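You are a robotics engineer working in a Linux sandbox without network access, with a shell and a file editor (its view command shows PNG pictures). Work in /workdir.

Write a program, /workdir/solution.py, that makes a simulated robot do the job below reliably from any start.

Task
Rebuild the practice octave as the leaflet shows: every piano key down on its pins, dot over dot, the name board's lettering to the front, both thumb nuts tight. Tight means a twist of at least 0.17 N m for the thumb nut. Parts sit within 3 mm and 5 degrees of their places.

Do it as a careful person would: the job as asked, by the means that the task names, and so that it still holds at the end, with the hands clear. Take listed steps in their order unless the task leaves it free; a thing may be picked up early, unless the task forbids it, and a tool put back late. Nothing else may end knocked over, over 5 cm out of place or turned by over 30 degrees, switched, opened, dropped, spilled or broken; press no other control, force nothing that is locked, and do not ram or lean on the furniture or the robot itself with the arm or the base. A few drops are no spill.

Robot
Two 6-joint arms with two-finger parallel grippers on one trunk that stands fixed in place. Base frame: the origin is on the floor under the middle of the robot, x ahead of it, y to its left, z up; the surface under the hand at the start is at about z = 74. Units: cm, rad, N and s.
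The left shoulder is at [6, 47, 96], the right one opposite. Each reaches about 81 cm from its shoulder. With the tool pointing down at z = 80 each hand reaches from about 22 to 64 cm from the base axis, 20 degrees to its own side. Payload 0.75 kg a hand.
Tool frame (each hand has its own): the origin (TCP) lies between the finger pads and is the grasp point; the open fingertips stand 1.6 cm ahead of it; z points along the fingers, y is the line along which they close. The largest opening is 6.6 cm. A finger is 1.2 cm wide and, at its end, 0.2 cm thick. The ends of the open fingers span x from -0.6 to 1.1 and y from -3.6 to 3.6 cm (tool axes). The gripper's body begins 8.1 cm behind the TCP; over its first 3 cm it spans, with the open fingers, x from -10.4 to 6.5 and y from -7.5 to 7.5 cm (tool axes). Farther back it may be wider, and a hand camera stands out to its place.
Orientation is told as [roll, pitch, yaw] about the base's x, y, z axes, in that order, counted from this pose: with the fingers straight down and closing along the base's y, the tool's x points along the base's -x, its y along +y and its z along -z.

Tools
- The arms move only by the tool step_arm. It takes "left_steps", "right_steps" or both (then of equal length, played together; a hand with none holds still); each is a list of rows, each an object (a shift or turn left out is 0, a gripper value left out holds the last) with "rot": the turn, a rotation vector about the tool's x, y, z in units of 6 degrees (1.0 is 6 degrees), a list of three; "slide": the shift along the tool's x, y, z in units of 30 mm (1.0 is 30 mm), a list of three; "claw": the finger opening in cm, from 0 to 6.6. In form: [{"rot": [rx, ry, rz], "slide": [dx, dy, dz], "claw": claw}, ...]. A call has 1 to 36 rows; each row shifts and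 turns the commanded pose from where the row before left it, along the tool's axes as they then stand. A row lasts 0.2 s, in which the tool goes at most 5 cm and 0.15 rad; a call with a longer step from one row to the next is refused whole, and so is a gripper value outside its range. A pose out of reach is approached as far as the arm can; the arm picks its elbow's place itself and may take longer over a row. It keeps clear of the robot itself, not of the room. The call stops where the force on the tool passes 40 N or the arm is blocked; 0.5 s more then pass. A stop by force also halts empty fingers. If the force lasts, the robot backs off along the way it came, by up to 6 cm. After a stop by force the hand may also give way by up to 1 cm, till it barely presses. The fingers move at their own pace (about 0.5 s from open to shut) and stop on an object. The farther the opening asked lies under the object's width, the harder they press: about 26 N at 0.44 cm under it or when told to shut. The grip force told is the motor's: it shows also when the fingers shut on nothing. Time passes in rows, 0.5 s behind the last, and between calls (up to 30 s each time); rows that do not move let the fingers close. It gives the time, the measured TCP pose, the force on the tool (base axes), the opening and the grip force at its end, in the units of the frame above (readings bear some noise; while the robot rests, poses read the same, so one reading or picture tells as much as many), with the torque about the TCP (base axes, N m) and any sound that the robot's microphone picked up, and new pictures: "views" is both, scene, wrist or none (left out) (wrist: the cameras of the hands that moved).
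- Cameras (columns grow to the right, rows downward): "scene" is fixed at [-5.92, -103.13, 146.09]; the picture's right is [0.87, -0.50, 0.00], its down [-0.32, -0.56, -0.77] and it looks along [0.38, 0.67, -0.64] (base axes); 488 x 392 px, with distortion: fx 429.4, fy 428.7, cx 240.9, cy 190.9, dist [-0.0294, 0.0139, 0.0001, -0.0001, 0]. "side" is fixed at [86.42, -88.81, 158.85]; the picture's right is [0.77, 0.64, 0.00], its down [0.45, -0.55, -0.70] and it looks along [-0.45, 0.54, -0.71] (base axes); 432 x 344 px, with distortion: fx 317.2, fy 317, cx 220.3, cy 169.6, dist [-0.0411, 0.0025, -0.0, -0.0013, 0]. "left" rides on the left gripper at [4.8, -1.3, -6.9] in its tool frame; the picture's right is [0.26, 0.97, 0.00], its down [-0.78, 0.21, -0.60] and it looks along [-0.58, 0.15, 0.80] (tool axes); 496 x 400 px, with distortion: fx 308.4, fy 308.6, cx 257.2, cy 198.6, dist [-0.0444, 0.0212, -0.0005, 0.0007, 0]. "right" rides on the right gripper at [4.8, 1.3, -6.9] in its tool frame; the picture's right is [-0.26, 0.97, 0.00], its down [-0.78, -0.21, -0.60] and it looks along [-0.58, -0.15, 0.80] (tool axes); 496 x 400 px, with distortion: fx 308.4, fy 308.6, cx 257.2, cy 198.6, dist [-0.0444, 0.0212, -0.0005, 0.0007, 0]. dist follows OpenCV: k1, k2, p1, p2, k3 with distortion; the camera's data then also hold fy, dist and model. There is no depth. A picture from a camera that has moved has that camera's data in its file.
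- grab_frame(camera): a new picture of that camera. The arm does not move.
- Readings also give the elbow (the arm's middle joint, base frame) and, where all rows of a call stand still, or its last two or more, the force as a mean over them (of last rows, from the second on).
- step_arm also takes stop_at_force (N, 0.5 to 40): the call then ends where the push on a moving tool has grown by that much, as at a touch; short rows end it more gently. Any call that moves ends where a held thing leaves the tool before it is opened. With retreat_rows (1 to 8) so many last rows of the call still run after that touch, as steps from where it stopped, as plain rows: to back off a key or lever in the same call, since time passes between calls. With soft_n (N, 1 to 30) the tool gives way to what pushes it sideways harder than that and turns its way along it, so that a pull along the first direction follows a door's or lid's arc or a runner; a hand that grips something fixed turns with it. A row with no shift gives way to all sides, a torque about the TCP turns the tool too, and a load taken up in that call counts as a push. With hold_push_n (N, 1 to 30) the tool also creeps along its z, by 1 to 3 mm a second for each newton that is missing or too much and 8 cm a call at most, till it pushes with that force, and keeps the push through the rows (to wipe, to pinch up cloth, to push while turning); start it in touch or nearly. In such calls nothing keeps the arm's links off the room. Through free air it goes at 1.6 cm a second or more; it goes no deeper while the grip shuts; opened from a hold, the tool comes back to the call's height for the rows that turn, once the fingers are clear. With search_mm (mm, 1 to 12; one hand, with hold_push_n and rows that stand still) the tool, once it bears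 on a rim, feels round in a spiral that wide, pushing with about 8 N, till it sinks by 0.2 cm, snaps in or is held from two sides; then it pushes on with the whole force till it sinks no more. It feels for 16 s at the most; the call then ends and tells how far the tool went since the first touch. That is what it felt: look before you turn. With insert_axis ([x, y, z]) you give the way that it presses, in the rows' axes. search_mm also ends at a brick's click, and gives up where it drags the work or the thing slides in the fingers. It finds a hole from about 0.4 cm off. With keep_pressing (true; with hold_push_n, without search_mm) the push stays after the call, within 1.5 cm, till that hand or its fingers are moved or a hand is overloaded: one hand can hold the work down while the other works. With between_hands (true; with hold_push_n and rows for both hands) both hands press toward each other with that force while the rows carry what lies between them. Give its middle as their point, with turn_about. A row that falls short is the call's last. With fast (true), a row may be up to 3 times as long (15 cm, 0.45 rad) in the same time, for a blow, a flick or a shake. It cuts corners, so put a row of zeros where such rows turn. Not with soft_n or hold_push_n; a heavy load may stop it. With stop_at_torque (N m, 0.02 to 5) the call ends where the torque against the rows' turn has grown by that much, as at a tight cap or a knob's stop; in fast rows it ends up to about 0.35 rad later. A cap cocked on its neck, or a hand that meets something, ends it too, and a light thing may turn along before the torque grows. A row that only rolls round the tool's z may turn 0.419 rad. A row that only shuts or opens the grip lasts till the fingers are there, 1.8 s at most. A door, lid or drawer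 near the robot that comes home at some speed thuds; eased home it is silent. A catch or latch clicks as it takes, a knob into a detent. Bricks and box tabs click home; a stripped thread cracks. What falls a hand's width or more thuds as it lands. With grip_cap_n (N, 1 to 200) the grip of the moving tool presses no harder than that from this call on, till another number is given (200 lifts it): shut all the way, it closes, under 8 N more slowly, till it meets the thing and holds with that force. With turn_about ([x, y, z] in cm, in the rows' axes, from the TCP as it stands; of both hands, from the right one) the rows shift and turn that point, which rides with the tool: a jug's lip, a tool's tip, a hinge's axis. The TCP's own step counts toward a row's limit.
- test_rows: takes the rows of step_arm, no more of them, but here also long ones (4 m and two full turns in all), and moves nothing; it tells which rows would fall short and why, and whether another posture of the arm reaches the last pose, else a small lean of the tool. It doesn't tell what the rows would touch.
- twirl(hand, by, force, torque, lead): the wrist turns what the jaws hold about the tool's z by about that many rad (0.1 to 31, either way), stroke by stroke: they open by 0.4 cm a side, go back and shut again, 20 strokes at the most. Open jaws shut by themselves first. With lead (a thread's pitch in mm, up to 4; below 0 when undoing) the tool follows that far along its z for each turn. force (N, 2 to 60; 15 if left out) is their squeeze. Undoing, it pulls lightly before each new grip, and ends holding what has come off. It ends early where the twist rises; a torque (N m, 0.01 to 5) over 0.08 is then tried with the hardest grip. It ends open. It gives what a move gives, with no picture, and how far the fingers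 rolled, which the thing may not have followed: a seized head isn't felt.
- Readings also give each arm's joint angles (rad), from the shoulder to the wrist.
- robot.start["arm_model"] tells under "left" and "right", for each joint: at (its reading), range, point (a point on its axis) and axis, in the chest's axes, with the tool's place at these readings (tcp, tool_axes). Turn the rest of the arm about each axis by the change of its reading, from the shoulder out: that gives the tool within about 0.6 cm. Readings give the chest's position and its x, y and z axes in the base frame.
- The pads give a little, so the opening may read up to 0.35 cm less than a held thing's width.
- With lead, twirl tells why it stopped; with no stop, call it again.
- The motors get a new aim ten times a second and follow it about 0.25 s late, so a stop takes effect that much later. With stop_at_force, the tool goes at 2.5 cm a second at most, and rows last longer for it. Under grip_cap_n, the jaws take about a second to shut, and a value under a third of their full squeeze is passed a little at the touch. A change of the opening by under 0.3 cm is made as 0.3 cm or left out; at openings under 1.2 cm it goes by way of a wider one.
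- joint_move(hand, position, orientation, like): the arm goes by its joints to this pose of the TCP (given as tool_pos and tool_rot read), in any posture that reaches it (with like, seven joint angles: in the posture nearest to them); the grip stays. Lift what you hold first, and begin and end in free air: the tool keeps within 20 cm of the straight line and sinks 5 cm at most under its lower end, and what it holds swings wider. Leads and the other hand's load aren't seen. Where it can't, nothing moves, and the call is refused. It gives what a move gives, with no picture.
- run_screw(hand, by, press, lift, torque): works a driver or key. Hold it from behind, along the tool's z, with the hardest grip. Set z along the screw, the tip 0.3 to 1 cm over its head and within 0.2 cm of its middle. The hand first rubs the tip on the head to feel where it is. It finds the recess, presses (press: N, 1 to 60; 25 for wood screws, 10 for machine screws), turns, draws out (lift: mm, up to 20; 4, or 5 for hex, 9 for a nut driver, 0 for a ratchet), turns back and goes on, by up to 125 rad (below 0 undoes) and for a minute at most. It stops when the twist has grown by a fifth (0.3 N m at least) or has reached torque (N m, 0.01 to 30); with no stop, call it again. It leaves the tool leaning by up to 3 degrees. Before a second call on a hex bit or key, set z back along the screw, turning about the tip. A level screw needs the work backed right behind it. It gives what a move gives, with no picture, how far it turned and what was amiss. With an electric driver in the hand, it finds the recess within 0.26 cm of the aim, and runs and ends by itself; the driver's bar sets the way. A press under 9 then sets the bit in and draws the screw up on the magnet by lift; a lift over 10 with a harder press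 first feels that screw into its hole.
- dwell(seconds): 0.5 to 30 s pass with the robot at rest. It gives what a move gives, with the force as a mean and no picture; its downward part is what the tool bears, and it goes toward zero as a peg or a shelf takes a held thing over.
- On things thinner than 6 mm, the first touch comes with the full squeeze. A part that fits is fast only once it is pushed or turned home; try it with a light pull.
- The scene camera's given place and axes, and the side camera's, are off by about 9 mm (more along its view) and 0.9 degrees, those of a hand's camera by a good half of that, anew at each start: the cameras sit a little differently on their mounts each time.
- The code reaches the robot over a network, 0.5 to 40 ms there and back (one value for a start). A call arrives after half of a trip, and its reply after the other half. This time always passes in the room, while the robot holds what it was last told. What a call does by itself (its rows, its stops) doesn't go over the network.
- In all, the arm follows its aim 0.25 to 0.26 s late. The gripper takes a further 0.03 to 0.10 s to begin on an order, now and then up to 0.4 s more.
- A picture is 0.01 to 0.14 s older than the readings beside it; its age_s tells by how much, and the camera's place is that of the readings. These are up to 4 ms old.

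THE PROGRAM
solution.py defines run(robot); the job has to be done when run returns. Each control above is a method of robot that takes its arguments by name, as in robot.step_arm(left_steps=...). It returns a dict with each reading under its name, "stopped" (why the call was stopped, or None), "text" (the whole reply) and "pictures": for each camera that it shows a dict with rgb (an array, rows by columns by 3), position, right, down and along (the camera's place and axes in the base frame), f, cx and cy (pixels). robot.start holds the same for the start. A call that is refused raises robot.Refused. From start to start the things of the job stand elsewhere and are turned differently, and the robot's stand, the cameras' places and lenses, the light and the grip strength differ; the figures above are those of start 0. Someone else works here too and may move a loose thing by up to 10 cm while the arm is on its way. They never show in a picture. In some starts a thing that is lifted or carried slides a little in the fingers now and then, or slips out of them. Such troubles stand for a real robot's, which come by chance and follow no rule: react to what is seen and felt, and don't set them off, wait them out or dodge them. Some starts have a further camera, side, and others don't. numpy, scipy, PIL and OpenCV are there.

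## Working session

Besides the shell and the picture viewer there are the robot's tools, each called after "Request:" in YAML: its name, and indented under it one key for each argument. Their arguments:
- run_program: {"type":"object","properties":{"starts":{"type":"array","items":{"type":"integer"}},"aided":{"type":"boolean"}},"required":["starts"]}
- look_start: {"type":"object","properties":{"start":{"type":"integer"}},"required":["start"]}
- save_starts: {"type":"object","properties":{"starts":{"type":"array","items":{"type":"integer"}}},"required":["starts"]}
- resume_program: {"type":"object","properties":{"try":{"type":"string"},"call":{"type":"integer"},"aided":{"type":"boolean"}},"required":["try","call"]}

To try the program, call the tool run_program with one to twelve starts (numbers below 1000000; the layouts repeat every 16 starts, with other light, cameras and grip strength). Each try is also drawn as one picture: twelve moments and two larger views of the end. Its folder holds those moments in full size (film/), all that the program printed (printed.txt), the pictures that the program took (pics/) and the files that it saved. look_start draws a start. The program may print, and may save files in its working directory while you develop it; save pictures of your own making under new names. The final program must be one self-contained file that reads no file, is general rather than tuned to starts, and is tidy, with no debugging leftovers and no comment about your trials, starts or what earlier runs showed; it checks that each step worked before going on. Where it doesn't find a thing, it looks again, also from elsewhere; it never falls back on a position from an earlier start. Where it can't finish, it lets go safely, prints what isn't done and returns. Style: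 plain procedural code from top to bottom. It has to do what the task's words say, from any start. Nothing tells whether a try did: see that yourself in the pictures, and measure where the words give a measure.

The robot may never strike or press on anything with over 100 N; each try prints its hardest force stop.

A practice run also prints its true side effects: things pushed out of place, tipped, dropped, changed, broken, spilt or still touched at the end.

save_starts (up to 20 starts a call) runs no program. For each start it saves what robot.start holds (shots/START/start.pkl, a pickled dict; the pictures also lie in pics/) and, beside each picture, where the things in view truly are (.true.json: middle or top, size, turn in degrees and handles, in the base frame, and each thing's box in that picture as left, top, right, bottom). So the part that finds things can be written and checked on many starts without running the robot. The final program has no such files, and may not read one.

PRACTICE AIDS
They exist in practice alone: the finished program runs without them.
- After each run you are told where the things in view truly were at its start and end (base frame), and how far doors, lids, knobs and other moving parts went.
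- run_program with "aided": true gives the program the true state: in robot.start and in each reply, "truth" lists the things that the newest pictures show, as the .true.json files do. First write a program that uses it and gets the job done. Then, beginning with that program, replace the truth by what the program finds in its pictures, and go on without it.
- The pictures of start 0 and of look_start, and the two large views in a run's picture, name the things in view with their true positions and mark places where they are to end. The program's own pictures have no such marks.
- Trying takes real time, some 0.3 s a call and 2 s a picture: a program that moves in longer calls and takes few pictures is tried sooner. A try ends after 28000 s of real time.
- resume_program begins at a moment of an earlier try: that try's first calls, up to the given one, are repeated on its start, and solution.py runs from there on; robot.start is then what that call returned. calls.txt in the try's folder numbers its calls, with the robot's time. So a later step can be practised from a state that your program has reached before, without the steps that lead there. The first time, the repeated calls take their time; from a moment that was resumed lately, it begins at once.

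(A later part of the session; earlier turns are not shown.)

```bash
cd /workdir; cat src/e_fit.py src/f_find.py
```

```text
# ---------------------------------------------------------------- fitting cameras and things to pictures

WIDE = ((40, 18), (28, 12), (18, 7), (10, 4), (6, 2), (4, 1))  # pixels: how far to seek edges, and how sure they are
MEDIUM, FINE = WIDE[2:], WIDE[4:]
OFFSET_SPREAD = np.array([0.025, 0.012, 0.012, 0.05, 0.02, 0.03])
CAMERA_SPREAD = np.array([0.15, 0.15, 0.15, 0.004, 0.004, 0.004])


def lying(a, shift, yaw):
    """The spread of the pose a where it can only slide and turn on a level top."""
    upward = np.arange(3) == np.abs(a[2, :3]).argmax()
    return np.r_[np.where(upward, 1e-3, shift), np.where(upward, yaw, 1e-4)]


def take_shot(bench, arm):
    """The picture of this hand's camera in the last reply."""
    other = other_arm(bench, arm)
    return Record(picture=bench.reply["pictures"][arm.side], arm=arm, joints=arm.joints, opening=arm.opening,
                  fingers=finger_mask(arm.opening), other=(other.opening, other.pose), slack=np.zeros(6))


def camera_pose(shot):
    return tool_poses(shot.arm, shot.joints[None] + shot.arm.offsets)[0] @ shot.arm.mount @ twist(shot.slack)


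def masks_in(shot):
    """The fingers of both hands, as shapes and poses in the camera's frame."""
    opening, a = shot.other
    return [(shot.fingers, inverse(shot.arm.mount)), (finger_mask(round(opening, 1)), inverse(camera_pose(shot)) @ a)]


def camera_jacobian(shot):
    """The camera's twist per unit of each joint's offset."""
    poses = tool_poses(shot.arm, shot.joints + shot.arm.offsets + 1e-4 * np.eye(7, 6, -1)) @ shot.arm.mount
    return np.array([untwist(inverse(poses[0]) @ a) for a in poses[1:]]).T / 1e-4


def in_view(form, a):
    corners = apply(a, list(itertools.product(*zip(form.low, form.high))))
    walls = np.array([[1, 0, 0.9], [-1, 0, 0.9], [0, 1, 0.72], [0, -1, 0.72]])
    return (corners @ walls.T > 0).any(0).all()


def bodies_in(shot, things):
    """Those of the things that may show in a shot, and their shapes and poses in the camera's frame."""
    view = inverse(camera_pose(shot))
    placed = {thing: inverse(shot.arm.mount) @ thing.grip if thing.holder is shot.arm else view @ thing.pose
              for thing in things if thing.pose is not None}
    shown = [thing for thing, a in placed.items() if in_view(thing.form, a)]
    return shown, [(thing.form, placed[thing]) for thing in shown]


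def refine(shots, things, spreads, schedule, arms=(), slack=CAMERA_SPREAD):
    """Shifts the cameras, the things named in spreads and the arms' joint offsets till the edges match.

    With no slack the cameras stay as they are, and the other things count only for what they hide.

    Gives for each thing the number of its clear edge points, and the share of them that were found,
    lengthwise or crosswise, whichever is less. Fitted parts go and count with the frame.
    """
    cameras = [] if slack is None else shots
    unknowns = [*arms, *cameras, *spreads]
    columns = {unknown: np.arange(6) + 6 * n for n, unknown in enumerate(unknowns)}
    firmness = np.concatenate([OFFSET_SPREAD] * len(arms) + [slack] * len(cameras) + list(spreads.values())) ** -2.0
    strayed = np.concatenate([arm.offsets for arm in arms] + [shot.slack for shot in cameras] + [np.zeros(6)] * len(spreads))
    leaders = {thing: thing.base if thing.base in things and thing not in spreads else thing for thing in things}
    for reach, blur in schedule:
        terms = []
        for shot in shots:
            shown, bodies = bodies_in(shot, things)
            sought = [n for n, thing in enumerate(shown) if cameras or thing in spreads]
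            if not sought:
                continue
            seen = find_edges(shot.picture, bodies, sought, reach, camera_pose(shot)[2, :3], masks=masks_in(shot))
            focal = shot.picture["f"]
            standing = np.array([thing.holder is not shot.arm for thing in shown])[seen.body, None]
            blocks = {shot: -edge_jacobian(seen.points, seen.across, focal, np.eye(4)) * standing} if cameras else {}
            if shot.arm in arms:
                blocks[shot.arm] = blocks[shot] @ camera_jacobian(shot)
            for n, thing in enumerate(shown):
                if thing in spreads:
                    moved = np.array([leaders[other] is thing for other in shown])[seen.body, None]
                    blocks[thing] = edge_jacobian(seen.points, seen.across, focal, bodies[n][1]) * moved
            terms.append((seen, shown, bodies, np.hstack(list(blocks.values())), np.concatenate([columns[k] for k in blocks])))
        step = np.zeros(len(firmness))
        for spread in np.geomspace(blur, blur / 2, 5):
            normal, pull = np.diag(firmness), -firmness * (strayed + step)
            for seen, shown, bodies, jacobian, where in terms:
                miss, seen.found = assign(seen, jacobian @ step[where], spread)
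                weighted = jacobian.T * seen.found / (4 * spread ** 2 + 1)
                normal[np.ix_(where, where)] += weighted @ jacobian
                pull[where] += weighted @ miss
            step += np.linalg.solve(normal, pull)
        strayed += step
        for arm in arms:
            arm.offsets = strayed[columns[arm]]
        for shot in cameras:
            shot.slack = strayed[columns[shot]]
        for thing in spreads:
            thing.pose = thing.pose @ twist(step[columns[thing]])
            if thing.holder:
                thing.grip = thing.grip @ twist(step[columns[thing]])
        for thing, leader in leaders.items():
            if leader is not thing:
                thing.pose = leader.pose @ thing.place
    matches = {thing: Record(found=np.zeros(3), sought=np.zeros(3)) for thing in things}
    for seen, shown, bodies, jacobian, where in terms:
        for n, thing in enumerate(shown):
            own = np.array([thing in (other, leaders[other]) for other in shown])[seen.body] & seen.clear & seen.inside
            ways = edge_jacobian(seen.points[own], seen.across[own], 1, bodies[n][1])[:, :3] ** 2
            ways /= ways.sum(1, keepdims=True)
            matches[thing].found += seen.found[own] @ ways
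            matches[thing].sought += ways.sum(0)
    for match in matches.values():
        match.share, match.count = (match.found / (match.sought + 1))[:2].min(), match.sought.sum()
        match.overall = match.found.sum() / (match.count + 8)
        match.good = match.overall > 0.18 and ((match.found + 1) / (match.sought + 3))[:2].min() > 0.2
    return matches


def mount_in(shot):
    """Where the hand's camera sits on the tool, from the fingers' edges in one of its pictures."""
    picture, fingers = shot.picture, shape(finger_solids(shot.opening))
    axes = Rotation.from_matrix(np.array([picture["right"], picture["down"], picture["along"]]).T).as_matrix()
    told = mount = inverse(tool_poses(shot.arm, shot.joints[None])[0]) @ pose(picture["position"], axes)
    firmness = np.diag(0.5 / np.repeat([0.4, 0.01], 3) ** 2)
    for reach, blur in ((45, 20), *WIDE[1:]):
        seen = find_edges(picture, [(fingers, inverse(mount))], [0], reach, axes[2], 4.0)
        useful = seen.outline & seen.inside & (apply(mount, seen.points)[:, 2] > -3.6)
        jacobian = -edge_jacobian(seen.points, seen.across, picture["f"], np.eye(4))
        strayed, step = untwist(inverse(told) @ mount), np.zeros(6)
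        for spread in np.geomspace(blur, blur / 2, 8):
            miss, found = assign(seen, jacobian @ step, spread)
            weighted = jacobian.T * found * useful / (4 * max(spread, 0.7) ** 2)
            step += np.linalg.solve(weighted @ jacobian + firmness, weighted @ miss - firmness @ (strayed + step))
        mount = mount @ twist(step)
    return untwist(mount)


# ---------------------------------------------------------------- finding things on maps seen from above

CELL = 0.3
MAP_XS, MAP_YS = np.arange(-12, 110, CELL), np.arange(-108, 84, CELL)
WORKTOP = ((10, 86), (-84, 60))
ALL_YAWS = np.arange(0, 2 * np.pi, 0.04)
TINT_AXES = np.array([[1, 1, 1], [1, -1, 0], [1, 1, -2]], np.float32) / np.array([[3], [1], [2]], np.float32)
TINT_SPREADS = {"table": (0.2, 0.04, 0.03), "white": (0.13, 0.04, 0.06), "black": (0.2, 0.035, 0.035),
                "mahogany": (0.2, 0.08, 0.06), "felt": (0.2, 0.05, 0.04), "wood": (0.14, 0.035, 0.05),
                "board": (0.17, 0.035, 0.05), "brass": (0.2, 0.04, 0.07)}


def open_pixels(shot):
    """Where a picture is not hidden by the fingers."""
    clear = np.ones(shot.picture["rgb"].shape[:2], np.float32)
    for corners in apply(inverse(shot.arm.mount), shot.fingers.corners):
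        flat = corners[:, :2] / np.maximum(corners[:, 2:], 0.3)
        outline = flat * shot.picture["f"] + (shot.picture["cx"], shot.picture["cy"])
        cv2.fillConvexPoly(clear, cv2.convexHull(outline.astype(np.int32)), 0)
    return cv2.erode(clear, np.ones((11, 11)))


def raw_tints(shot):
    """Brightness and two hues of each pixel."""
    return np.log(cv2.GaussianBlur(shot.picture["rgb"].astype(np.float32), (0, 0), 0.7) + 15) @ TINT_AXES.T


def commonest_hue(shots):
    hues = np.concatenate([raw_tints(shot)[open_pixels(shot) > 0][::7, 1:] for shot in shots])
    counts, first, second = np.histogram2d(*hues.T, 100, ((-0.8, 0.2), (-0.4, 0.6)))
    i, j = np.unravel_index(cv2.GaussianBlur(counts, (0, 0), 3).argmax(), counts.shape)
    return np.array([first[i], second[j]]) + 0.005


@functools.lru_cache(32)
def tints(shot):
    """The picture's tints, evened out by those of the table in it."""
    tint, table = raw_tints(shot), TINT_AXES @ LOG_PAINTS[PAINT["table"]]
    levels = tint[(np.abs(tint[..., 1:] - shot.arm.table_hue).max(2) < 0.06) & (open_pixels(shot) > 0), 0]
    return (tint + table - np.r_[np.median(levels) if len(levels) > 500 else table[0], shot.arm.table_hue]).astype(np.float32)


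def likeness(tint, paint):
    miss = (tint - TINT_AXES @ LOG_PAINTS[PAINT[paint]]) / TINT_SPREADS.get(paint, (0.2, 0.12, 0.14))
    return (1 / (1 + np.exp(np.minimum(0.5 * (miss ** 2).sum(-1), 30) - 3.5))).astype(np.float32)


def expected_paints(shot, things):
    """The paint that the things would show at each pixel."""
    picture = shot.picture
    height, width = picture["rgb"].shape[:2]
    pixels = np.dstack(np.meshgrid(np.arange(1.5, width, 4), np.arange(1.5, height, 4)))
    lens = np.array([[picture["f"], 0, picture["cx"]], [0, picture["f"], picture["cy"]], Z])
    flat = cv2.undistortPoints(pixels.reshape(-1, 1, 2), lens, np.array(picture.get("dist", np.zeros(5))))[:, 0]
    paints = cast(bodies_in(shot, things)[1] + masks_in(shot), flat).paint.reshape(pixels.shape[:2])
    return cv2.resize(paints.astype(np.uint8), (width, height), interpolation=cv2.INTER_NEAREST)


def likenesses(shot, paints, known):
    """How much each pixel looks like each of the paints. What the known things explain counts as table, and half as itself."""
    tint, expected = tints(shot), expected_paints(shot, known)
    alike = {paint: np.minimum(likeness(tint, paint), np.where(expected == PAINT[paint], np.float32(0.5), 1)) for paint in paints}
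    alike["table"] = sum(likeness(tint, list(PAINTS)[number]) * (expected == number) for number in np.unique(expected))
    return alike


def make_maps(shots, layers, known=()):
    """For each (height, paint): how much each cell at that height looks like the paint.

    A cell counts as table if any shot shows the table through it.
    """
    total = np.zeros((len(layers), len(MAP_XS), len(MAP_YS)), np.float32)
    weight = total.copy()
    for shot in shots:
        alike, clear, camera = likenesses(shot, {paint for height, paint in layers}, known), open_pixels(shot), camera_pose(shot)
        near = tuple(slice(*np.searchsorted(axis, (middle - 45, middle + 45))) for axis, middle in zip((MAP_XS, MAP_YS), camera[:2, 3]))
        xs, ys = np.meshgrid(MAP_XS[near[0]], MAP_YS[near[1]], indexing="ij")
        for level in {height for height, paint in layers}:
            points = apply(inverse(camera), np.dstack([xs, ys, np.full(xs.shape, level)]))
            pixels = to_pixels(shot.picture, points[..., :2] / np.maximum(points[..., 2:], 0.1))
            seen = cv2.remap(clear, *pixels, cv2.INTER_NEAREST)
            steep = seen * ((camera[2, 3] - level) / np.linalg.norm(points, axis=2)) ** 4
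            for n, (height, paint) in enumerate(layers):
                if height == level:
                    value = cv2.remap(alike[paint], *pixels, cv2.INTER_LINEAR)
                    if paint == "table":
                        total[n][near] = np.maximum(total[n][near], value * seen)
                        weight[n][near] = np.maximum(weight[n][near], seen)
                    else:
                        total[n][near] += value * steep
                        weight[n][near] += steep
    return (total + 0.004) / (weight + 0.01)


def stencil(form, rest):
    """Points on and around the top of a shape that lies in the pose rest: places, layers on the maps and weights."""
    corners = apply(rest, form.corners.reshape(-1, 3))
    spans = [np.linspace(low + 0.3, high - 0.3, min(int((high - low) / 1.2), 9) * 2 + 3)
             for low, high in zip(corners.min(0)[:2], corners.max(0)[:2])]
    points = np.array(list(itertools.product(*(np.r_[span[0] - 0.9, span, span[-1] + 0.9] for span in spans))))
    met = cast([(form, pose((0, 0, 9000), DOWN) @ rest)], points * [-1, 1] / (9000 - corners[:, 2].max()))
    inside = met.body == 0
    distance = np.linalg.norm(points[:, None] - points[inside], axis=2)
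    heights = np.round((9000 - met.depth[inside][distance.argmin(1)] - 0.2) / 0.6) * 0.6 + 0.2
    around = ~inside & (distance.min(1) > 0.8)
    kept = inside | around
    layers = [(round(height, 1), list(PAINTS)[paint]) for height, paint in zip(heights[kept], met.paint[kept])]
    weights = np.where(inside, 0.65 / inside.sum(), 0.35 / around.sum())
    return Record(points=points[kept], layers=layers, weights=weights[kept].astype(np.float32), rest=rest)


def search(shots, stencils, area, yaws, count, known=()):
    """For each stencil the best places in the area, as (score, pose)."""
    layers = sorted({layer for item in stencils for layer in item.layers})
    maps = make_maps(shots, layers, known)
    within = np.outer(*((axis > low) & (axis < high) for axis, (low, high) in zip((MAP_XS, MAP_YS), area)))
    results = []
    for item in stencils:
        numbers = np.array([layers.index(layer) for layer in item.layers])
        central = numbers[np.linalg.norm(item.points, axis=1) < 1.3]
        seeds = np.flatnonzero(within & (maps[[n for n in central if layers[n][1] != "table"]].max(0) > 0.41))
        scores = np.zeros((len(yaws), len(seeds)), np.float32)
        for n, yaw in enumerate(yaws):
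            rows, columns = np.round(item.points @ turn(Z * yaw)[:2, :2].T / CELL).astype(int).T
            for jump, weight in zip(numbers * within.size + rows * len(MAP_YS) + columns, item.weights):
                scores[n] += weight * maps.ravel()[seeds + jump]
        places = np.c_[MAP_XS[seeds // len(MAP_YS)], MAP_YS[seeds % len(MAP_YS)]]
        best, found = scores.max(0), []
        while len(found) < count and best.any():
            n = best.argmax()
            a = flat_pose(*places[n], 0, yaws[scores[:, n].argmax()])
            found.append((float(best[n]), a @ item.rest))
            best[(np.abs((places - places[n]) @ a[:2, :2]) < item.points.max(0) * [0.8, 1]).all(1)] = 0
        results.append(found)
    return results
```

```bash
cd /workdir; cat src/g_survey.py
```

```text
# ---------------------------------------------------------------- the first look round

FRAME_AREA = ((14, 45), (-44, 16))


def find_frame(bench, arm, shots):
    """Finds the frame in one arm's shots and with it that arm's joint offsets; where it is known about, it is sought there."""
    frame, pattern = bench.frame, stencil(bench.frame.form, pose(Z * TABLE))
    hits, area = [], FRAME_AREA
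    if frame.pose is not None:
        hits, area = [(1.0, frame.pose, shot) for shot in shots], [(value - 7, value + 7) for value in frame.pose[:2, 3]]
    hits += [(*hit, shot) for shot in shots for hit in search([shot], [pattern], area, np.arange(-0.4, 0.41, 0.04), 2)[0]]
    hits.sort(key=lambda hit: -hit[0])
    for score, frame.pose, first in hits[:8]:
        arm.offsets = np.zeros(6)
        for shot in shots:
            shot.slack = np.zeros(6)
        for chosen in ([first], shots):
            match = refine(chosen, [frame], {frame: lying(frame.pose, 10, 0.3)}, WIDE, [arm])[frame]
            if match.share < 0.35:
                break
        else:
            return frame.pose
    frame.pose = None
    raise Setback("the frame is not in sight")


def join_arms(bench, seen):
    """Turns each arm about its shoulder till both see the frame in one place."""
    swings = [np.r_[np.cross(Z, a[:3, 3] - arm.shoulder)[:2], 25] for arm, a in zip(bench.arms, seen)]
    apart = gap(*seen)[[0, 1, 5]] * [1, 1, 25]
    angles = np.linalg.lstsq(np.c_[swings[0], -swings[1]], apart, rcond=None)[0]
    for arm, angle in zip(bench.arms, angles):
        arm.offsets = arm.offsets + angle * np.eye(6)[0]
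    first = bench.arms[0]
    bench.frame.pose = pose(first.shoulder, turn(Z * angles[0])) @ pose(-first.shoulder) @ seen[0]


def footprint(form, a, margin=0.0):
    return cv2.convexHull(np.float32([corner[:2] + margin * np.array(side) for corner in apply(a, form.corners.reshape(-1, 3))
                                      for side in ((1, 0), (0, 1), (-1, 0), (0, -1))]))


def top_of(thing):
    return apply(thing.pose, thing.form.corners)[..., 2].max()


def taken(bench, part, a):
    """Whether a good share of the room that the part would fill in the pose a belongs to another thing."""
    own = footprint(part.form, a)
    return any(cv2.intersectConvexConvex(own, footprint(thing.form, thing.pose))[0] > 0.3 * cv2.contourArea(own)
               and top_of(thing) > a[2, 3] + 0.5 for thing in bench.things
               if thing.pose is not None and thing not in (part, bench.platform))


def sample_tints(shots, things, part, points, normal):
    """Tints of points on one face of a part (NaN where hidden), from the shot that shows them best, and how well."""
    best, found = 0, None
    for shot in shots:
        shown, bodies = bodies_in(shot, things)
        if part in shown:
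            a = bodies[shown.index(part)][1]
            places = apply(a, points)
            flat = places[:, :2] / np.maximum(places[:, 2:], 0.1)
            clear = cast(bodies + masks_in(shot), flat).depth > places[:, 2] - 0.3
            clear &= colours_at(shot.picture, flat[None])[1][0]
            middle = places.mean(0)
            size = -(a[:3, :3] @ normal) @ middle / norm(middle) ** 2 * clear.mean() ** 2
            if size > best and clear.mean() > 0.6:
                best, found = size, cv2.remap(tints(shot), *to_pixels(shot.picture, flat[None]), cv2.INTER_LINEAR)[0]
                found[~clear] = np.nan
    return best, found


def dot_name(shots, things, key):
    """Which white key this is, by the colour of its dot; None where the dot does not show."""
    ring = [(-11.17 + 0.55 * np.cos(angle), 0.55 * np.sin(angle), 1.8) for angle in np.arange(18) * np.pi / 9]
    beside = [(-11.17 + ahead * x, aside * y, 1.8) for x, y in ((0.75, 0.8), (1.0, 0.55), (1.1, 0.1))
              for ahead in (1, -1) for aside in (1, -1)]
    size, found = sample_tints(shots, things, key, ring + beside, Z)
    if size < 0.01:
        return None
    dot = found[:18] - np.nanmedian(found[18:], axis=0)
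    dot = np.nanmedian(dot[np.argsort(-np.abs(dot).sum(1))[:12]], axis=0)
    known = (LOG_PAINTS[[PAINT[colour] for colour in WHITE_KEYS]] - LOG_PAINTS[PAINT["white"]]) @ TINT_AXES.T
    misses = np.hypot(np.angle((dot[1:] @ (1, 1j)) / (known[:, 1:] @ (1, 1j))), 0.7 * (dot[0] - 0.9 * known[:, 0]))
    return list(WHITE_KEYS)[misses.argmin()] + " key" if misses.min() < 0.4 and norm(dot[1:]) > 0.13 else None


def lettered_side(shots, things, board):
    """On which side of its y axis the name board has its gold lettering: 1, -1, or None where neither side shows."""
    sides = []
    for side in (1, -1):
        points = [(x, side * 0.51, z) for x in np.linspace(-4.5, 4.5, 70) for z in np.linspace(1.2, 2.7, 10)]
        size, found = sample_tints(shots, things, board, points, Y * side)
        if size > 0.006:
            low, high = np.nanpercentile(found[:, 2], (20, 92))
            sides.append((size, side if high - low > 0.1 else -side))
    return max(sides)[1] if sides else None


def best_shots(shots, point, count):
    """The shots that have the point nearest and well in view."""
    places = [apply(inverse(camera_pose(shot)), point) for shot in shots]
    costs = [norm(p) + 100 * (np.abs(p[:2]) > p[2] * np.array([0.7, 0.55])).any() for p in places]
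    return [shots[n] for n in np.argsort(costs)[:count]]


def try_place(bench, shots, part, a):
    """Fits a part to the shots near the pose a; gives the share of its edges that were found."""
    part.pose = a
    chosen = [Record(**vars(shot)) for shot in best_shots(shots, a[:3, 3], 3)]
    return refine(chosen, [part, *near(bench, part, 3)], {part: lying(a, 1.0, 0.08)}, WIDE[3:])[part].share


def settle(bench, shots, part, a):
    """The same, with tries farther along the part where the first does not convince, and a cheek block both ways round."""
    best = (-1, a)
    for along in (0, 1.6, -1.6, 3.2, -3.2):
        for yaw in (0, np.pi) if part.kind == "cheek" else (0,):
            share = try_place(bench, shots, part, nudged(a @ pose(X * along), np.r_[0, 0, 0, Z * yaw]))
            best = max(best, (share, part.pose), key=lambda item: item[0])
        if best[0] > 0.42 or part.kind == "nut":
            break
    share, part.pose = best
    return share


def near(bench, part, distance):
    outline = footprint(part.form, part.pose, distance)
    return [thing for thing in bench.things if thing is not part and thing.pose is not None
            and cv2.intersectConvexConvex(outline, footprint(thing.form, thing.pose))[0] > 0]


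def locate(bench, shots):
    """Seeks the parts that stand upright on the table."""
    models = {part.kind: Record(**vars(part)) for part in bench.parts if part.pose is None}.values()
    results = search(shots, [stencil(model.form, resting(model, 0)) for model in models], WORKTOP, ALL_YAWS, 14)
    hits = sorted(((*hit, model) for model, found in zip(models, results) for hit in found if hit[0] > 0.5), key=lambda hit: -hit[0])
    for score, a, model in hits + [hit for hit in hits if hit[2].kind == "white"][:8]:
        kin = ("white", "wide") if model.kind in ("white", "wide") else (model.kind,)
        wanted = [part for part in bench.parts if part.pose is None and part.kind in kin]
        if not wanted or taken(bench, model, a):
            continue
        part = wanted[0]
        if len(kin) > 1:
            probe = Record(**vars(model))
            share = settle(bench, shots, probe, a)
            name = dot_name(shots, [probe, *near(bench, probe, 10)], probe)
            named = [key for key in wanted if key.name == name]
            if not named:
                for key in wanted:
                    key.last_seen = probe.pose if key.last_seen is None and name is None and share > 0.25 else key.last_seen
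                continue
            part = named[0]
            a = probe.pose @ pose(Y * (model.tail - part.tail))
        if settle(bench, shots, part, a) < 0.25 or taken(bench, part, part.pose):
            part.pose = None
        elif part.kind == "name":
            orient(bench, shots, part)


def orient(bench, shots, bar):
    """Of the four poses in which a bar looks the same, takes the likeliest; the name board's lettering tells its front."""
    before = bar.pose if bar.last_seen is None else bar.last_seen
    alike = [bar.pose @ turned_over(bar, axis * np.pi) for axis in (0 * X, X, Y, Z)]
    side = lettered_side(shots, [bar, *near(bench, bar, 10)], bar) if bar.kind == "name" else 0
    if side is None:
        return lose(bar)
    alike = [a for a in alike if side * a[:3, 1] @ bar.pose[:3, 1] >= 0]
    bar.pose = max(alike, key=lambda a: 2 * a[2, 2] + a[:3, 0] @ before[:3, 0])


# ---------------------------------------------------------------- finding a part that has fallen or been moved

ON_TABLE = ((0, 0),)  # pitch, and height above the table
ON_THINGS = ((0, 1.7), (0, 3.2), (0, 4.7), (0, SHELF - TABLE), *itertools.product((0.12, -0.12, 0.24, -0.24), (0, 2.2)))
ANY_WAY = np.array([1.0, 1.0, 1.0, 0.25, 0.08, 0.08])
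SURE, LIKELY = 0.42, 0.28


def sides_of(part):
    """The sides on which a part can be told to lie."""
    return range(2 if part.kind in (*BARS, "nut") else 4)


def colour_match(shots, part, others):
    """How well the colours on a part and those round it agree with it, and by how much better than with its absence."""
    points = part_points(part)[::1 + int(part.form.high[0] > 8)]
    middles = np.array([section(part, along)[0] for along in points[:, 0]])
    points = np.vstack([middles + share * (points - middles) * way for share in (0.6, 1.9) for way in ((1, 1, 1), (1, 1, 0), (1, 0, 1))])
    rows = [np.zeros((0, 3))]
    for shot in shots:
        shown, bodies = bodies_in(shot, [part, *others])
        if part in shown:
            places = apply(bodies[0][1], points)
            flat = places[:, :2] / np.maximum(places[:, 2:], 0.1)
            tint = cv2.remap(tints(shot), *to_pixels(shot.picture, flat[None]), cv2.INTER_LINEAR)[0]
            mets = [cast(masks_in(shot) + bodies[first:], flat) for first in (0, 1)]
            misses = [(tint - shaded(met, camera_pose(shot)[2, :3]) @ TINT_AXES.T) / (0.4, 0.09, 0.1) for met in mets]
            agreements = [1 / (1 + (miss ** 2).sum(1) / 3) ** 2 for miss in misses]
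            rows.append(np.c_[mets[0].body == 2, *agreements][colours_at(shot.picture, flat[None])[1][0] & ~np.isin(mets[0].body, (0, 1))])
    rows = np.vstack(rows)
    on, around = rows[rows[:, 0] > 0], rows[rows[:, 0] == 0]
    return on[:, 1].sum() / (len(on) + 5), around[:, 1].sum() / (len(around) + 5), (on[:, 1] - on[:, 2]).sum() / (len(on) + 5), len(on) / len(points)


def judge(bench, shots, part, a, schedule):
    """Fits a part near the pose a, free to tilt; gives how well it matches there, and the pose."""
    probe = Record(**{**vars(part), "pose": a})
    others, shots = near(bench, probe, 6), best_shots(shots, a[:3, 3], 4)
    match = refine(shots, [probe, *others], {probe: ANY_WAY}, schedule, slack=None)[probe]
    spine = apply(probe.pose, [section(part, along)[0] for along in np.linspace(-0.9, 0.9, 13) * part.form.high[0]])
    sunk = clearance(bench, spine) < -0.1 or apply(probe.pose, part_points(part))[:, 2].min() < TABLE - 0.5
    bench.last = (match.overall, match.share, match.count, *colour_match(shots, probe, others))
    return (0.7 * match.overall + 0.3 * match.share) * (not sunk), probe.pose


def variants(part, a):
    """The part on the same line as in the pose a: on each of its sides, and either way round."""
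    yaws = (0,) if part.kind in (*BARS, "nut") else (0, np.pi)
    return [a @ turned_over(part, Z * yaw) @ turned_over(part, X * side * np.pi / 2) for yaw in yaws for side in sides_of(part)]


def best_pose(bench, shots, part, area):
    """Seeks one part whichever way it lies, on the table or on other things; gives how well it matches and the pose."""
    tried = [(0.0, part.last_seen)]
    for tilts in (ON_TABLE, ON_THINGS):
        patterns = [stencil(part.form, resting(part, side, *tilt)) for side in sides_of(part) for tilt in tilts]
        hits = sorted(sum(search(shots, patterns, area, ALL_YAWS, 3, bench.things), []), key=lambda hit: -hit[0])
        seeds, lines = [], []
        for score, a in hits:
            line = apply(a, [(along * part.form.high[0], 0, part.form.high[2] / 2) for along in (1, -1)])
            if len(lines) < 7 and all(min(np.abs(line - other).max(), np.abs(line[::-1] - other).max()) > 1.3 for other in lines):
                lines.append(line)
                seeds += variants(part, a)
        if part.last_seen is not None:
            seeds += [part.last_seen, *near_place(bench, part)] * (tilts is ON_TABLE)
        rough = sorted((judge(bench, shots, part, a, WIDE[2:5]) for a in seeds), key=lambda item: -item[0])
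        better = [judge(bench, shots, part, a @ pose(X * along), WIDE[3:]) for score, a in rough[:3]
                  for along in (0, 1.2, -1.2)[:1 if part.kind == "nut" else 3]]
        tried += [item for item in better if fits_name(bench, shots, part, item[1])]
        best = max(tried, key=lambda item: item[0])
        if best[0] > SURE:
            again = [judge(bench, shots, part, a, WIDE[2:]) for a in variants(part, best[1])[1:]]
            return max([best, *again], key=lambda item: item[0])
    return best


def near_place(bench, part):
    """Poses in which the part would be in its place or hang over it."""
    return [bench.frame.pose @ part.place @ pose(Z * (height + abs(pitch) * part.form.high[0]), turn(Y * pitch))
            for height in (0, 1.5) for pitch in (0, 0.06, -0.06, 0.12, -0.12)]


def fits_name(bench, shots, part, a):
    """Whether nothing tells against this being the part: a white key must not show another's dot."""
    probe = Record(**{**vars(part), "pose": a})
    return part.kind not in ("white", "wide") or dot_name(shots, [probe, *near(bench, probe, 10)], probe) in (part.name, None)


def adopt(bench, shots, part, a):
    """Takes the pose a as the part's; one that is nearly upright on the table or the shelf is made exactly so."""
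    part.pose = a
    if part.kind in BARS or (part.kind == "nut" and a[2, 2] < 0):
        orient(bench, shots, part)
    if part.pose is None:
        return
    for level in (TABLE, SHELF):
        if part.pose[2, 2] > 0.99 and np.abs(apply(part.pose, np.outer((1, -1), X * part.form.high[0]))[:, 2] - level).max() < 0.45:
            try_place(bench, shots, part, flat_pose(*part.pose[:2, 3], level, yaw_of(part.pose)))
    corners = apply(inverse(bench.frame.pose @ part.place) @ part.pose, part.form.corners)
    if (corners > part.form.low - 0.45).all() and (corners < part.form.high + 0.45 + Z * 0.5 * (part.kind == "nut")).all():
        part.base = bench.frame
```

```bash
cd /workdir; cat src/h_room.py src/i_start.py
```

```text
# ---------------------------------------------------------------- room for the hands

LEAFLET_LEAN = 0.25


def lattice(first, second, counts):
    """Points that fill the solid between two rectangles, each given as (xs, ys, z)."""
    u, v, w = (share.ravel() for share in np.meshgrid(*(np.linspace(0, 1, count) for count in counts)))
    ends = [np.c_[xs[0] + u * (xs[1] - xs[0]), ys[0] + v * (ys[1] - ys[0]), np.full(len(u), z)] for xs, ys, z in (first, second)]
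    return ends[0] + w[:, None] * (ends[1] - ends[0])


def block(xs, ys, zs, counts):
    return lattice((xs, ys, zs[0]), (xs, ys, zs[1]), counts)


FINGER_POINTS = np.vstack([lattice(((-0.2, 0.8), (0, 0.16), 1.63), ((-1.35, 1.43), (0.32, 1.6), -1.55), (5, 2, 8)),
                           lattice(((-1.5, 1.5), (0.36, 1.8), -2.0), ((-2.5, 2.1), (0.6, 3.0), -4.4), (5, 3, 4)),
                           block((-3.2, 3.25), (0.55, 3.1), (-5.2, -7.5), (5, 2, 2))])
BODY_POINTS = np.vstack([block((-2.5, 2.5), (-7.5, 7.5), (-8, -11), (3, 9, 2)), block((-10.4, -4), (-2.2, 2.2), (-8, -12), (4, 3, 2)),
                         block((3, 6.5), (-2.6, 2.6), (-6, -9), (3, 3, 2)), block((-3, 3), (-3, 3), (-13, -22), (2, 2, 4))])
HAND_BALLS = np.array([(0, 0, -0.5, 2.5), (0, 3.5, -5, 3.5), (0, -3.5, -5, 3.5), (0, 5, -9.5, 3.2), (0, -5, -9.5, 3.2),
                       (-7.5, 0, -10, 3.6), (4, 0, -7.5, 3.2), (0, 0, -11, 4.5), (0, 0, -16, 4.5)])


def hand_points(opening):
    finger = FINGER_POINTS + Y * opening / 2
    return np.vstack([finger, finger * [1, -1, 1], BODY_POINTS])


def clearance(bench, points, ignored=()):
    """About how far the points are from the nearest thing; below zero inside one."""
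    least = 3.0
    for thing in bench.things:
        if thing.pose is not None and thing not in ignored:
            own = apply(inverse(thing.pose), points)
            own = own[((own > thing.form.low - least) & (own < thing.form.high + least)).all(1)]
            if len(own):
                corners = thing.form.corners
                close = ((corners.max(1) > own.min(0) - least) & (corners.min(1) < own.max(0) + least)).all(1)
                planes = thing.form.planes[close]
                least = (planes[..., :3] @ own.T + planes[..., 3:]).max(1).min(initial=least)
    rows = (points[:, 0] - LEAFLET_LEAN * (points[:, 2] - TABLE) - MAP_XS[0]) / CELL
    columns = (points[:, 1] - MAP_YS[0]) / CELL
    cells = np.clip(np.c_[rows, columns].astype(int), 0, np.array(bench.backdrop.shape) - 1)
    return min(least, bench.backdrop[cells[:, 0], cells[:, 1]].min() - 0.5)


def find_backdrop(shots):
    """Distance of each map cell from the large things that stand behind the parts, such as the leaflet."""
    hidden = (make_maps(shots, [(TABLE, "table")])[0] < 0.45) & (MAP_XS > 57)[:, None]
    large = cv2.morphologyEx(hidden.astype(np.uint8), cv2.MORPH_OPEN, np.ones((35, 35)))
    return cv2.distanceTransform(1 - large, cv2.DIST_L2, 5) * CELL


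def arm_balls(arm, a):
    """Middles and radii of balls that together hold the arm when its tool has the pose a."""
    q = joints_for(arm, a)[0]
    elbow = arm.shoulder + UPPER_ARM * turn(Z * q[0]) @ turn(Y * (q[1] + ELBOW_LEAN)) @ Z
    forearm = np.linspace(elbow, apply(a, -Z * HAND), 7)
    return np.vstack([apply(a, HAND_BALLS[:, :3]), forearm]), np.r_[HAND_BALLS[:, 3], [4.5] * 7]


def arm_gap(bench, arm, a):
    """How near the arm comes to the other one when its tool has the pose a."""
    other = other_arm(bench, arm)
    fixed, radii = arm_balls(other, other.pose)
    return (np.linalg.norm(arm_balls(arm, a)[0][:, None] - fixed, axis=2) - radii - radii[:, None]).min()


def room_at(bench, arm, poses, opening):
    """The room that the hand and what it holds have in each of these poses."""
    points = hand_points(opening)
    if arm.held:
        points = np.vstack([points, apply(arm.held.grip, part_points(arm.held))])
    return np.array([min(arm_gap(bench, arm, a) - 1.5, clearance(bench, apply(a, points), [arm.held])) for a in poses])


def drawn_in(arm, a, spare=0.4):
    """The pose, moved toward the shoulder as far as the reach requires."""
    wrist = wrists(arm, a[None])[0]
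    level = np.sqrt(max((REACH - spare) ** 2 - wrist[2] ** 2, 1))
    return shifted(a, -wrist * [1, 1, 0] * max(1 - level / norm(wrist[:2]), 0))


def ways_to(arm, target):
    """Lists of stations from where the hand is to the target, the low and short ones first."""
    hub = arm.shoulder + [28, -arm.sign * 18, 0]
    for aside in (0 * X, 3 * X, -3 * X, 3 * Y, -3 * Y):
        start = drawn_in(arm, shifted(arm.pose, aside), 0.1)
        for height, by_hub in ((0, False), (84, False), (87, False), (90, False), (94, False), (92, True), (100, True)):
            ends = [drawn_in(arm, shifted(a, Z * max(height - a[2, 3], 0))) for a in (start, target)]
            middle = route(arm, ends)
            middle = pose((*hub[:2], height), middle[len(middle) // 2][:3, :3])
            stations = ((start, aside.any()), (ends[0], height > start[2, 3]), (middle, by_hub), (ends[1], height > target[2, 3]))
            yield [a for a, needed in stations if needed] + [target]


def travel(bench, arm, target, claw=None):
    """Takes the hand to a pose above the work, on the lowest way that leaves it room, and a load more room."""
    arm.trim = np.eye(4)
    read_arms(bench, bench.reply)
    ends, best = np.array([arm.pose, target]), (-np.inf, -np.inf, None)
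    opening = arm.opening if claw is None else max(claw, arm.opening)
    at_ends = room_at(bench, arm, ends, opening)
    for number, stations in enumerate(ways_to(arm, target)):
        if best[1] >= 0 or (number == 7 and best[0] >= 0):
            break
        path = route(arm, [arm.pose, *stations], 0.5)
        if spare_reach(arm, path).min() > -0.6:
            room, away = room_at(bench, arm, path, opening), np.linalg.norm(path[:, None, :2, 3] - ends[:, :2, 3], axis=2)
            wanted = np.minimum((at_ends - 0.1 * np.abs(at_ends) - 0.1 + 0.25 * away).min(1), 2.5 if arm.held else 1.2)
            lack = min((room - np.minimum(wanted, 0.3)).min(), 0)
            best = max(best, (lack, (room - wanted).min(), stations), key=lambda item: item[:2])
    if best[0] < 0:
        raise Setback("there is no free way for the hand")
    if not move(bench, arm, *best[2], claw=claw):
        raise Setback("the hand met something on its way")


def make_way(bench, arm):
    """Parks the other arm at its own side."""
    other = other_arm(bench, arm)
    rest = hand_pose((30, other.sign * 52, 99), -other.sign * 0.2)
    if norm(other.pose[:3, 3] - rest[:3, 3]) > 12:
        travel(bench, other, rest)


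def snap(bench, arm):
    play(bench, arm, [{}], views="wrist")
    return take_shot(bench, arm)


def trim_by(bench, shot):
    """Corrects the arm's pose by what was learnt from its newest shot."""
    shot.arm.trim = camera_pose(shot) @ inverse(camera_pose(shot) @ inverse(twist(shot.slack)))
    read_arms(bench, bench.reply)
    bench.shot = shot


def look(bench, arm, spreads):
    """Takes a picture and fits the camera and the things named in spreads to it."""
    shot = snap(bench, arm)
    matches = refine([shot], bench.things, spreads, MEDIUM)
    trim_by(bench, shot)
    return matches


def viewpoint(bench, arm, point, yaw, distance=22.0, slant=0.35):
    """A tool pose within reach from which the camera sees the point: as near as may be to this heading and slant."""
    sight = arm.mount[:3, :3] @ np.array([0, -0.17, 1]) / np.hypot(0.17, 1)
    choices = []
    for turned, tilt, farther in itertools.product((0, 0.4, -0.4, 0.8, -0.8, 1.3, -1.3), (0, 0.2, 0.4, 0.6), (0, 5, 10, 16)):
        a = hand_pose((0, 0, 0), yaw + turned, 0.45 - slant - tilt)
        a[:3, 3] = point - a[:3, :3] @ (arm.mount[:3, 3] + sight * (distance + farther))
        choices.append((abs(turned) + 2 * tilt + farther / 12, a))
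    for cost, a in sorted(choices, key=lambda choice: choice[0]):
        if spare_reach(arm, a)[0] > 0.5 and a[2, 3] > 82 and room_at(bench, arm, [a], 6.6)[0] > 2:
            return a
    return None


def view(bench, arm, point, yaw, **wishes):
    """A list with one shot of the point, or with none where it cannot be seen."""
    a = viewpoint(bench, arm, point, yaw, **wishes)
    if a is None:
        return []
    make_way(bench, arm)
    travel(bench, arm, a, claw=None if arm.held else 6.6)
    return [snap(bench, arm)]


def heading(arm, point):
    return np.arctan2(point[1] - arm.shoulder[1], point[0] - arm.shoulder[0])


def nearest_arm(bench, point):
    return min(bench.arms, key=lambda arm: norm(point - arm.shoulder))


# ---------------------------------------------------------------- getting to know the bench

FIRST_VIEWS = {  # x, y, z, yaw and pitch of the tool
    "right": ((28, -60, 100, 0.26, 0.25), (48, -60, 99, 0.26, 0.15), (50, -42, 99, 0.26, 0.1), (28, -42, 100, 0.26, 0.25),
              (26, -26, 100, 0.26, 0.25), (46, -24, 98, 0.26, 0.05), (27, -9, 100, 0.26, 0.25)),
    "left": ((28, 37, 100, -0.26, 0.25), (49, 34, 99, -0.26, 0.15), (46, 14, 98, -0.26, 0.05), (28, 21, 100, -0.26, 0.25),
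             (27, 5, 100, -0.26, 0.25)),
}


def set_up(robot):
    bench = Record(robot=robot, arms=[make_arm(robot.start, side) for side in ("right", "left")], parts=make_parts(),
                   frame=make_part("frame", "fixed", frame_solids()), platform=make_platform(),
                   backdrop=np.full((len(MAP_XS), len(MAP_YS)), 99.0), doubt=None, least_match=0.15, upset=False)
    bench.things = [bench.frame, bench.platform, *bench.parts]
    read_arms(bench, robot.start)
    return bench


def sweep(bench, arm):
    """Shots of the arm's half of the table, each time from a little elsewhere."""
    make_way(bench, arm)
    shots, aside = [], (0, 5, -5)[arm.sweeps % 3]
    arm.sweeps += 1
    for x, y, z, yaw, pitch in FIRST_VIEWS[arm.side]:
        travel(bench, arm, drawn_in(arm, hand_pose((x, y + aside, z), yaw - aside / 20, pitch)), claw=6.6)
        shots.append(snap(bench, arm))
    return shots


def calibrate(bench):
    """Looks over the table with both hands, finds the frame and learns the errors of the joints and cameras."""
    shots, seen = [], []
    for arm in bench.arms:
        own = sweep(bench, arm)
        arm.mount = twist(np.median([mount_in(shot) for shot in own], axis=0))
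        arm.table_hue = commonest_hue(own)
        if bench.frame.pose is None:
            find_frame(bench, arm, own[-3:])
        middle, close = apply(bench.frame.pose, (12, 0, BOARD)), []
        for turned, slant in ((0, 0.5), (-1.0, 0.3), (1.2, 0.2)):
            close += view(bench, arm, middle, heading(arm, middle) + turned, distance=24 + 3 * arm.sweeps, slant=slant)
        seen.append(find_frame(bench, arm, close + own[-1:]))
        shots += own + close
    join_arms(bench, seen)
    refine(shots, [bench.frame, bench.platform], {bench.frame: lying(bench.frame.pose, 10, 0.3)}, MEDIUM, bench.arms)
    return shots


def loose_parts(bench):
    return [part for part in bench.parts if part.pose is not None and part.base is None and part.holder is None]


def freedom(part, shift, angle):
    """The spread of a loose part's pose: one that stands upright can only slide and turn."""
    return lying(part.pose, shift, angle) if part.pose[2, 2] > 0.99999 else np.array([shift, shift / 2, shift / 2, angle, angle / 2, angle / 2])


def survey(bench):
    """Finds the frame and the parts."""
    shots = calibrate(bench)
    locate(bench, shots)
    spreads = {thing: lying(thing.pose, 1, 0.1) for thing in [bench.frame, *loose_parts(bench)]}
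    refine(shots, bench.things, spreads, FINE, bench.arms)
    bench.backdrop, bench.home = find_backdrop(shots), bench.frame.pose
    return True


def complete_survey(bench):
    """Seeks what the first look round missed; of parts that are alike, the leftmost is then meant for the leftmost place."""
    seek_all(bench)
    for kind in ("black", "cheek", "nut"):
        alike = [part for part in loose_parts(bench) if part.kind == kind]
        for part, a in zip(alike, sorted((part.pose for part in alike), key=lambda a: -a[1, 3])):
            part.pose = a
    return True


def place_frame(bench, a):
    bench.frame.pose = a
    for part in bench.parts:
        if part.base:
            part.pose = a @ part.place


def check_frame(bench, match):
    if match.count > 200 and match.overall < bench.least_match:
        bench.doubt = match.overall
        raise Setback("the frame does not look as it should")


def seek_frame(bench):
    """Finds the frame anew, with what is on it, near where it was."""
    frame, before = bench.frame, bench.frame.pose
    middle = apply(before, (12, 0, BOARD))
    solids = frame.solids + [Record(points=apply(part.place, item.points), paint=item.paint, traced=False)
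                             for part in bench.parts if part.base for item in part.solids]
    pattern, area = stencil(shape(solids), pose(Z * TABLE)), [(value - 15, value + 15) for value in before[:2, 3]]
    arms = sorted((arm for arm in bench.arms if not arm.held), key=lambda arm: norm(middle - arm.shoulder))
    for arm, distance in itertools.product(arms, (28, 38)):
        shots = [shot for turned in (0, -0.8, 0.8) for shot in view(bench, arm, middle, heading(arm, middle) + turned, distance=distance)]
        tried = []
        for score, a in [(0, before), *search(shots, [pattern], area, yaw_of(before) + np.arange(-0.6, 0.61, 0.04), 1)[0]]:
            place_frame(bench, a)
            match = refine([Record(**vars(shot)) for shot in shots], bench.things, {frame: lying(a, 1, 0.05)}, WIDE)[frame]
            tried.append((min(match.overall, 1.3 * match.share), frame.pose))
        score, a = max(tried, key=lambda item: item[0])
        note("frame sought", [s for s, a in tried], gap(before, a))
        place_frame(bench, a if score > 0.25 else before)
        if score > 0.25:
            unmoved = bench.doubt and norm(gap(before, a) * [1, 1, 1, 20, 20, 20]) < 0.4
            bench.least_match, bench.doubt = 0.7 * bench.doubt if unmoved else 0.15, None
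            return take_stock(bench, shots)
    raise Setback("the frame is not in sight")


def views_round(bench, a, length):
    """Shots of the place where a thing of this half length was in the pose a, and of what lies round it."""
    shots, middle = [], np.r_[a[:2, 3], 2 + (SHELF if a[0, 3] < SHELF_EDGE and a[2, 3] > SHELF - 1 else TABLE)]
    arm = nearest_arm(bench, middle)
    for ahead, aside in ((0, 0), (-1, 0), (0, 1), (1, 0), (0, -1)):
        shift = turn(Z * yaw_of(a)) @ (ahead * max(length, 7), aside * 8, 0)
        yaw = np.arctan2(shift[1], shift[0]) if ahead else heading(arm, middle)
        shots += view(bench, arm, middle + shift, yaw, distance=25, slant=0.45)
    return shots


def take_stock(bench, shots):
    """Fits the shots to what is known, and forgets the loose parts that are no longer where they were."""
    spreads = {part: freedom(part, 0.3, 0.02) for part in loose_parts(bench)}
    matches = refine(shots, bench.things, {bench.frame: lying(bench.frame.pose, 0.1, 0.005), **spreads}, MEDIUM)
    for part in spreads:
        if matches[part].count > 100 and matches[part].overall < 0.15:
            note("absent", part.name, matches[part].overall, matches[part].share, matches[part].count)
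            lose(part)


def seek(bench, part):
    """Looks for a part round where it was last seen, then over the whole table, and then round what looked like it there."""
    for close in (True, False, True):
        if close and part.last_seen is None:
            continue
        area = [(value - 18, value + 18) for value in part.last_seen[:2, 3]] if close else WORKTOP
        shots = views_round(bench, part.last_seen, part.form.high[0]) if close else sum((sweep(bench, arm) for arm in bench.arms), [])
        take_stock(bench, shots)
        score, a = best_pose(bench, shots, part, area)
        note("sought", part.name, close, score, a is not None and untwist(a))
        if close and score > LIKELY:
            adopt(bench, shots, part, a)
        if part.pose is not None:
            return
        part.last_seen = a if score > 0.6 * LIKELY else part.last_seen
    raise Setback(f"the {part.name} is not in sight")


def seek_all(bench):
    """Seeks every part whose whereabouts are not known, since the hands could run into it."""
    for part in bench.parts:
        if part.pose is None:
            seek(bench, part)
```

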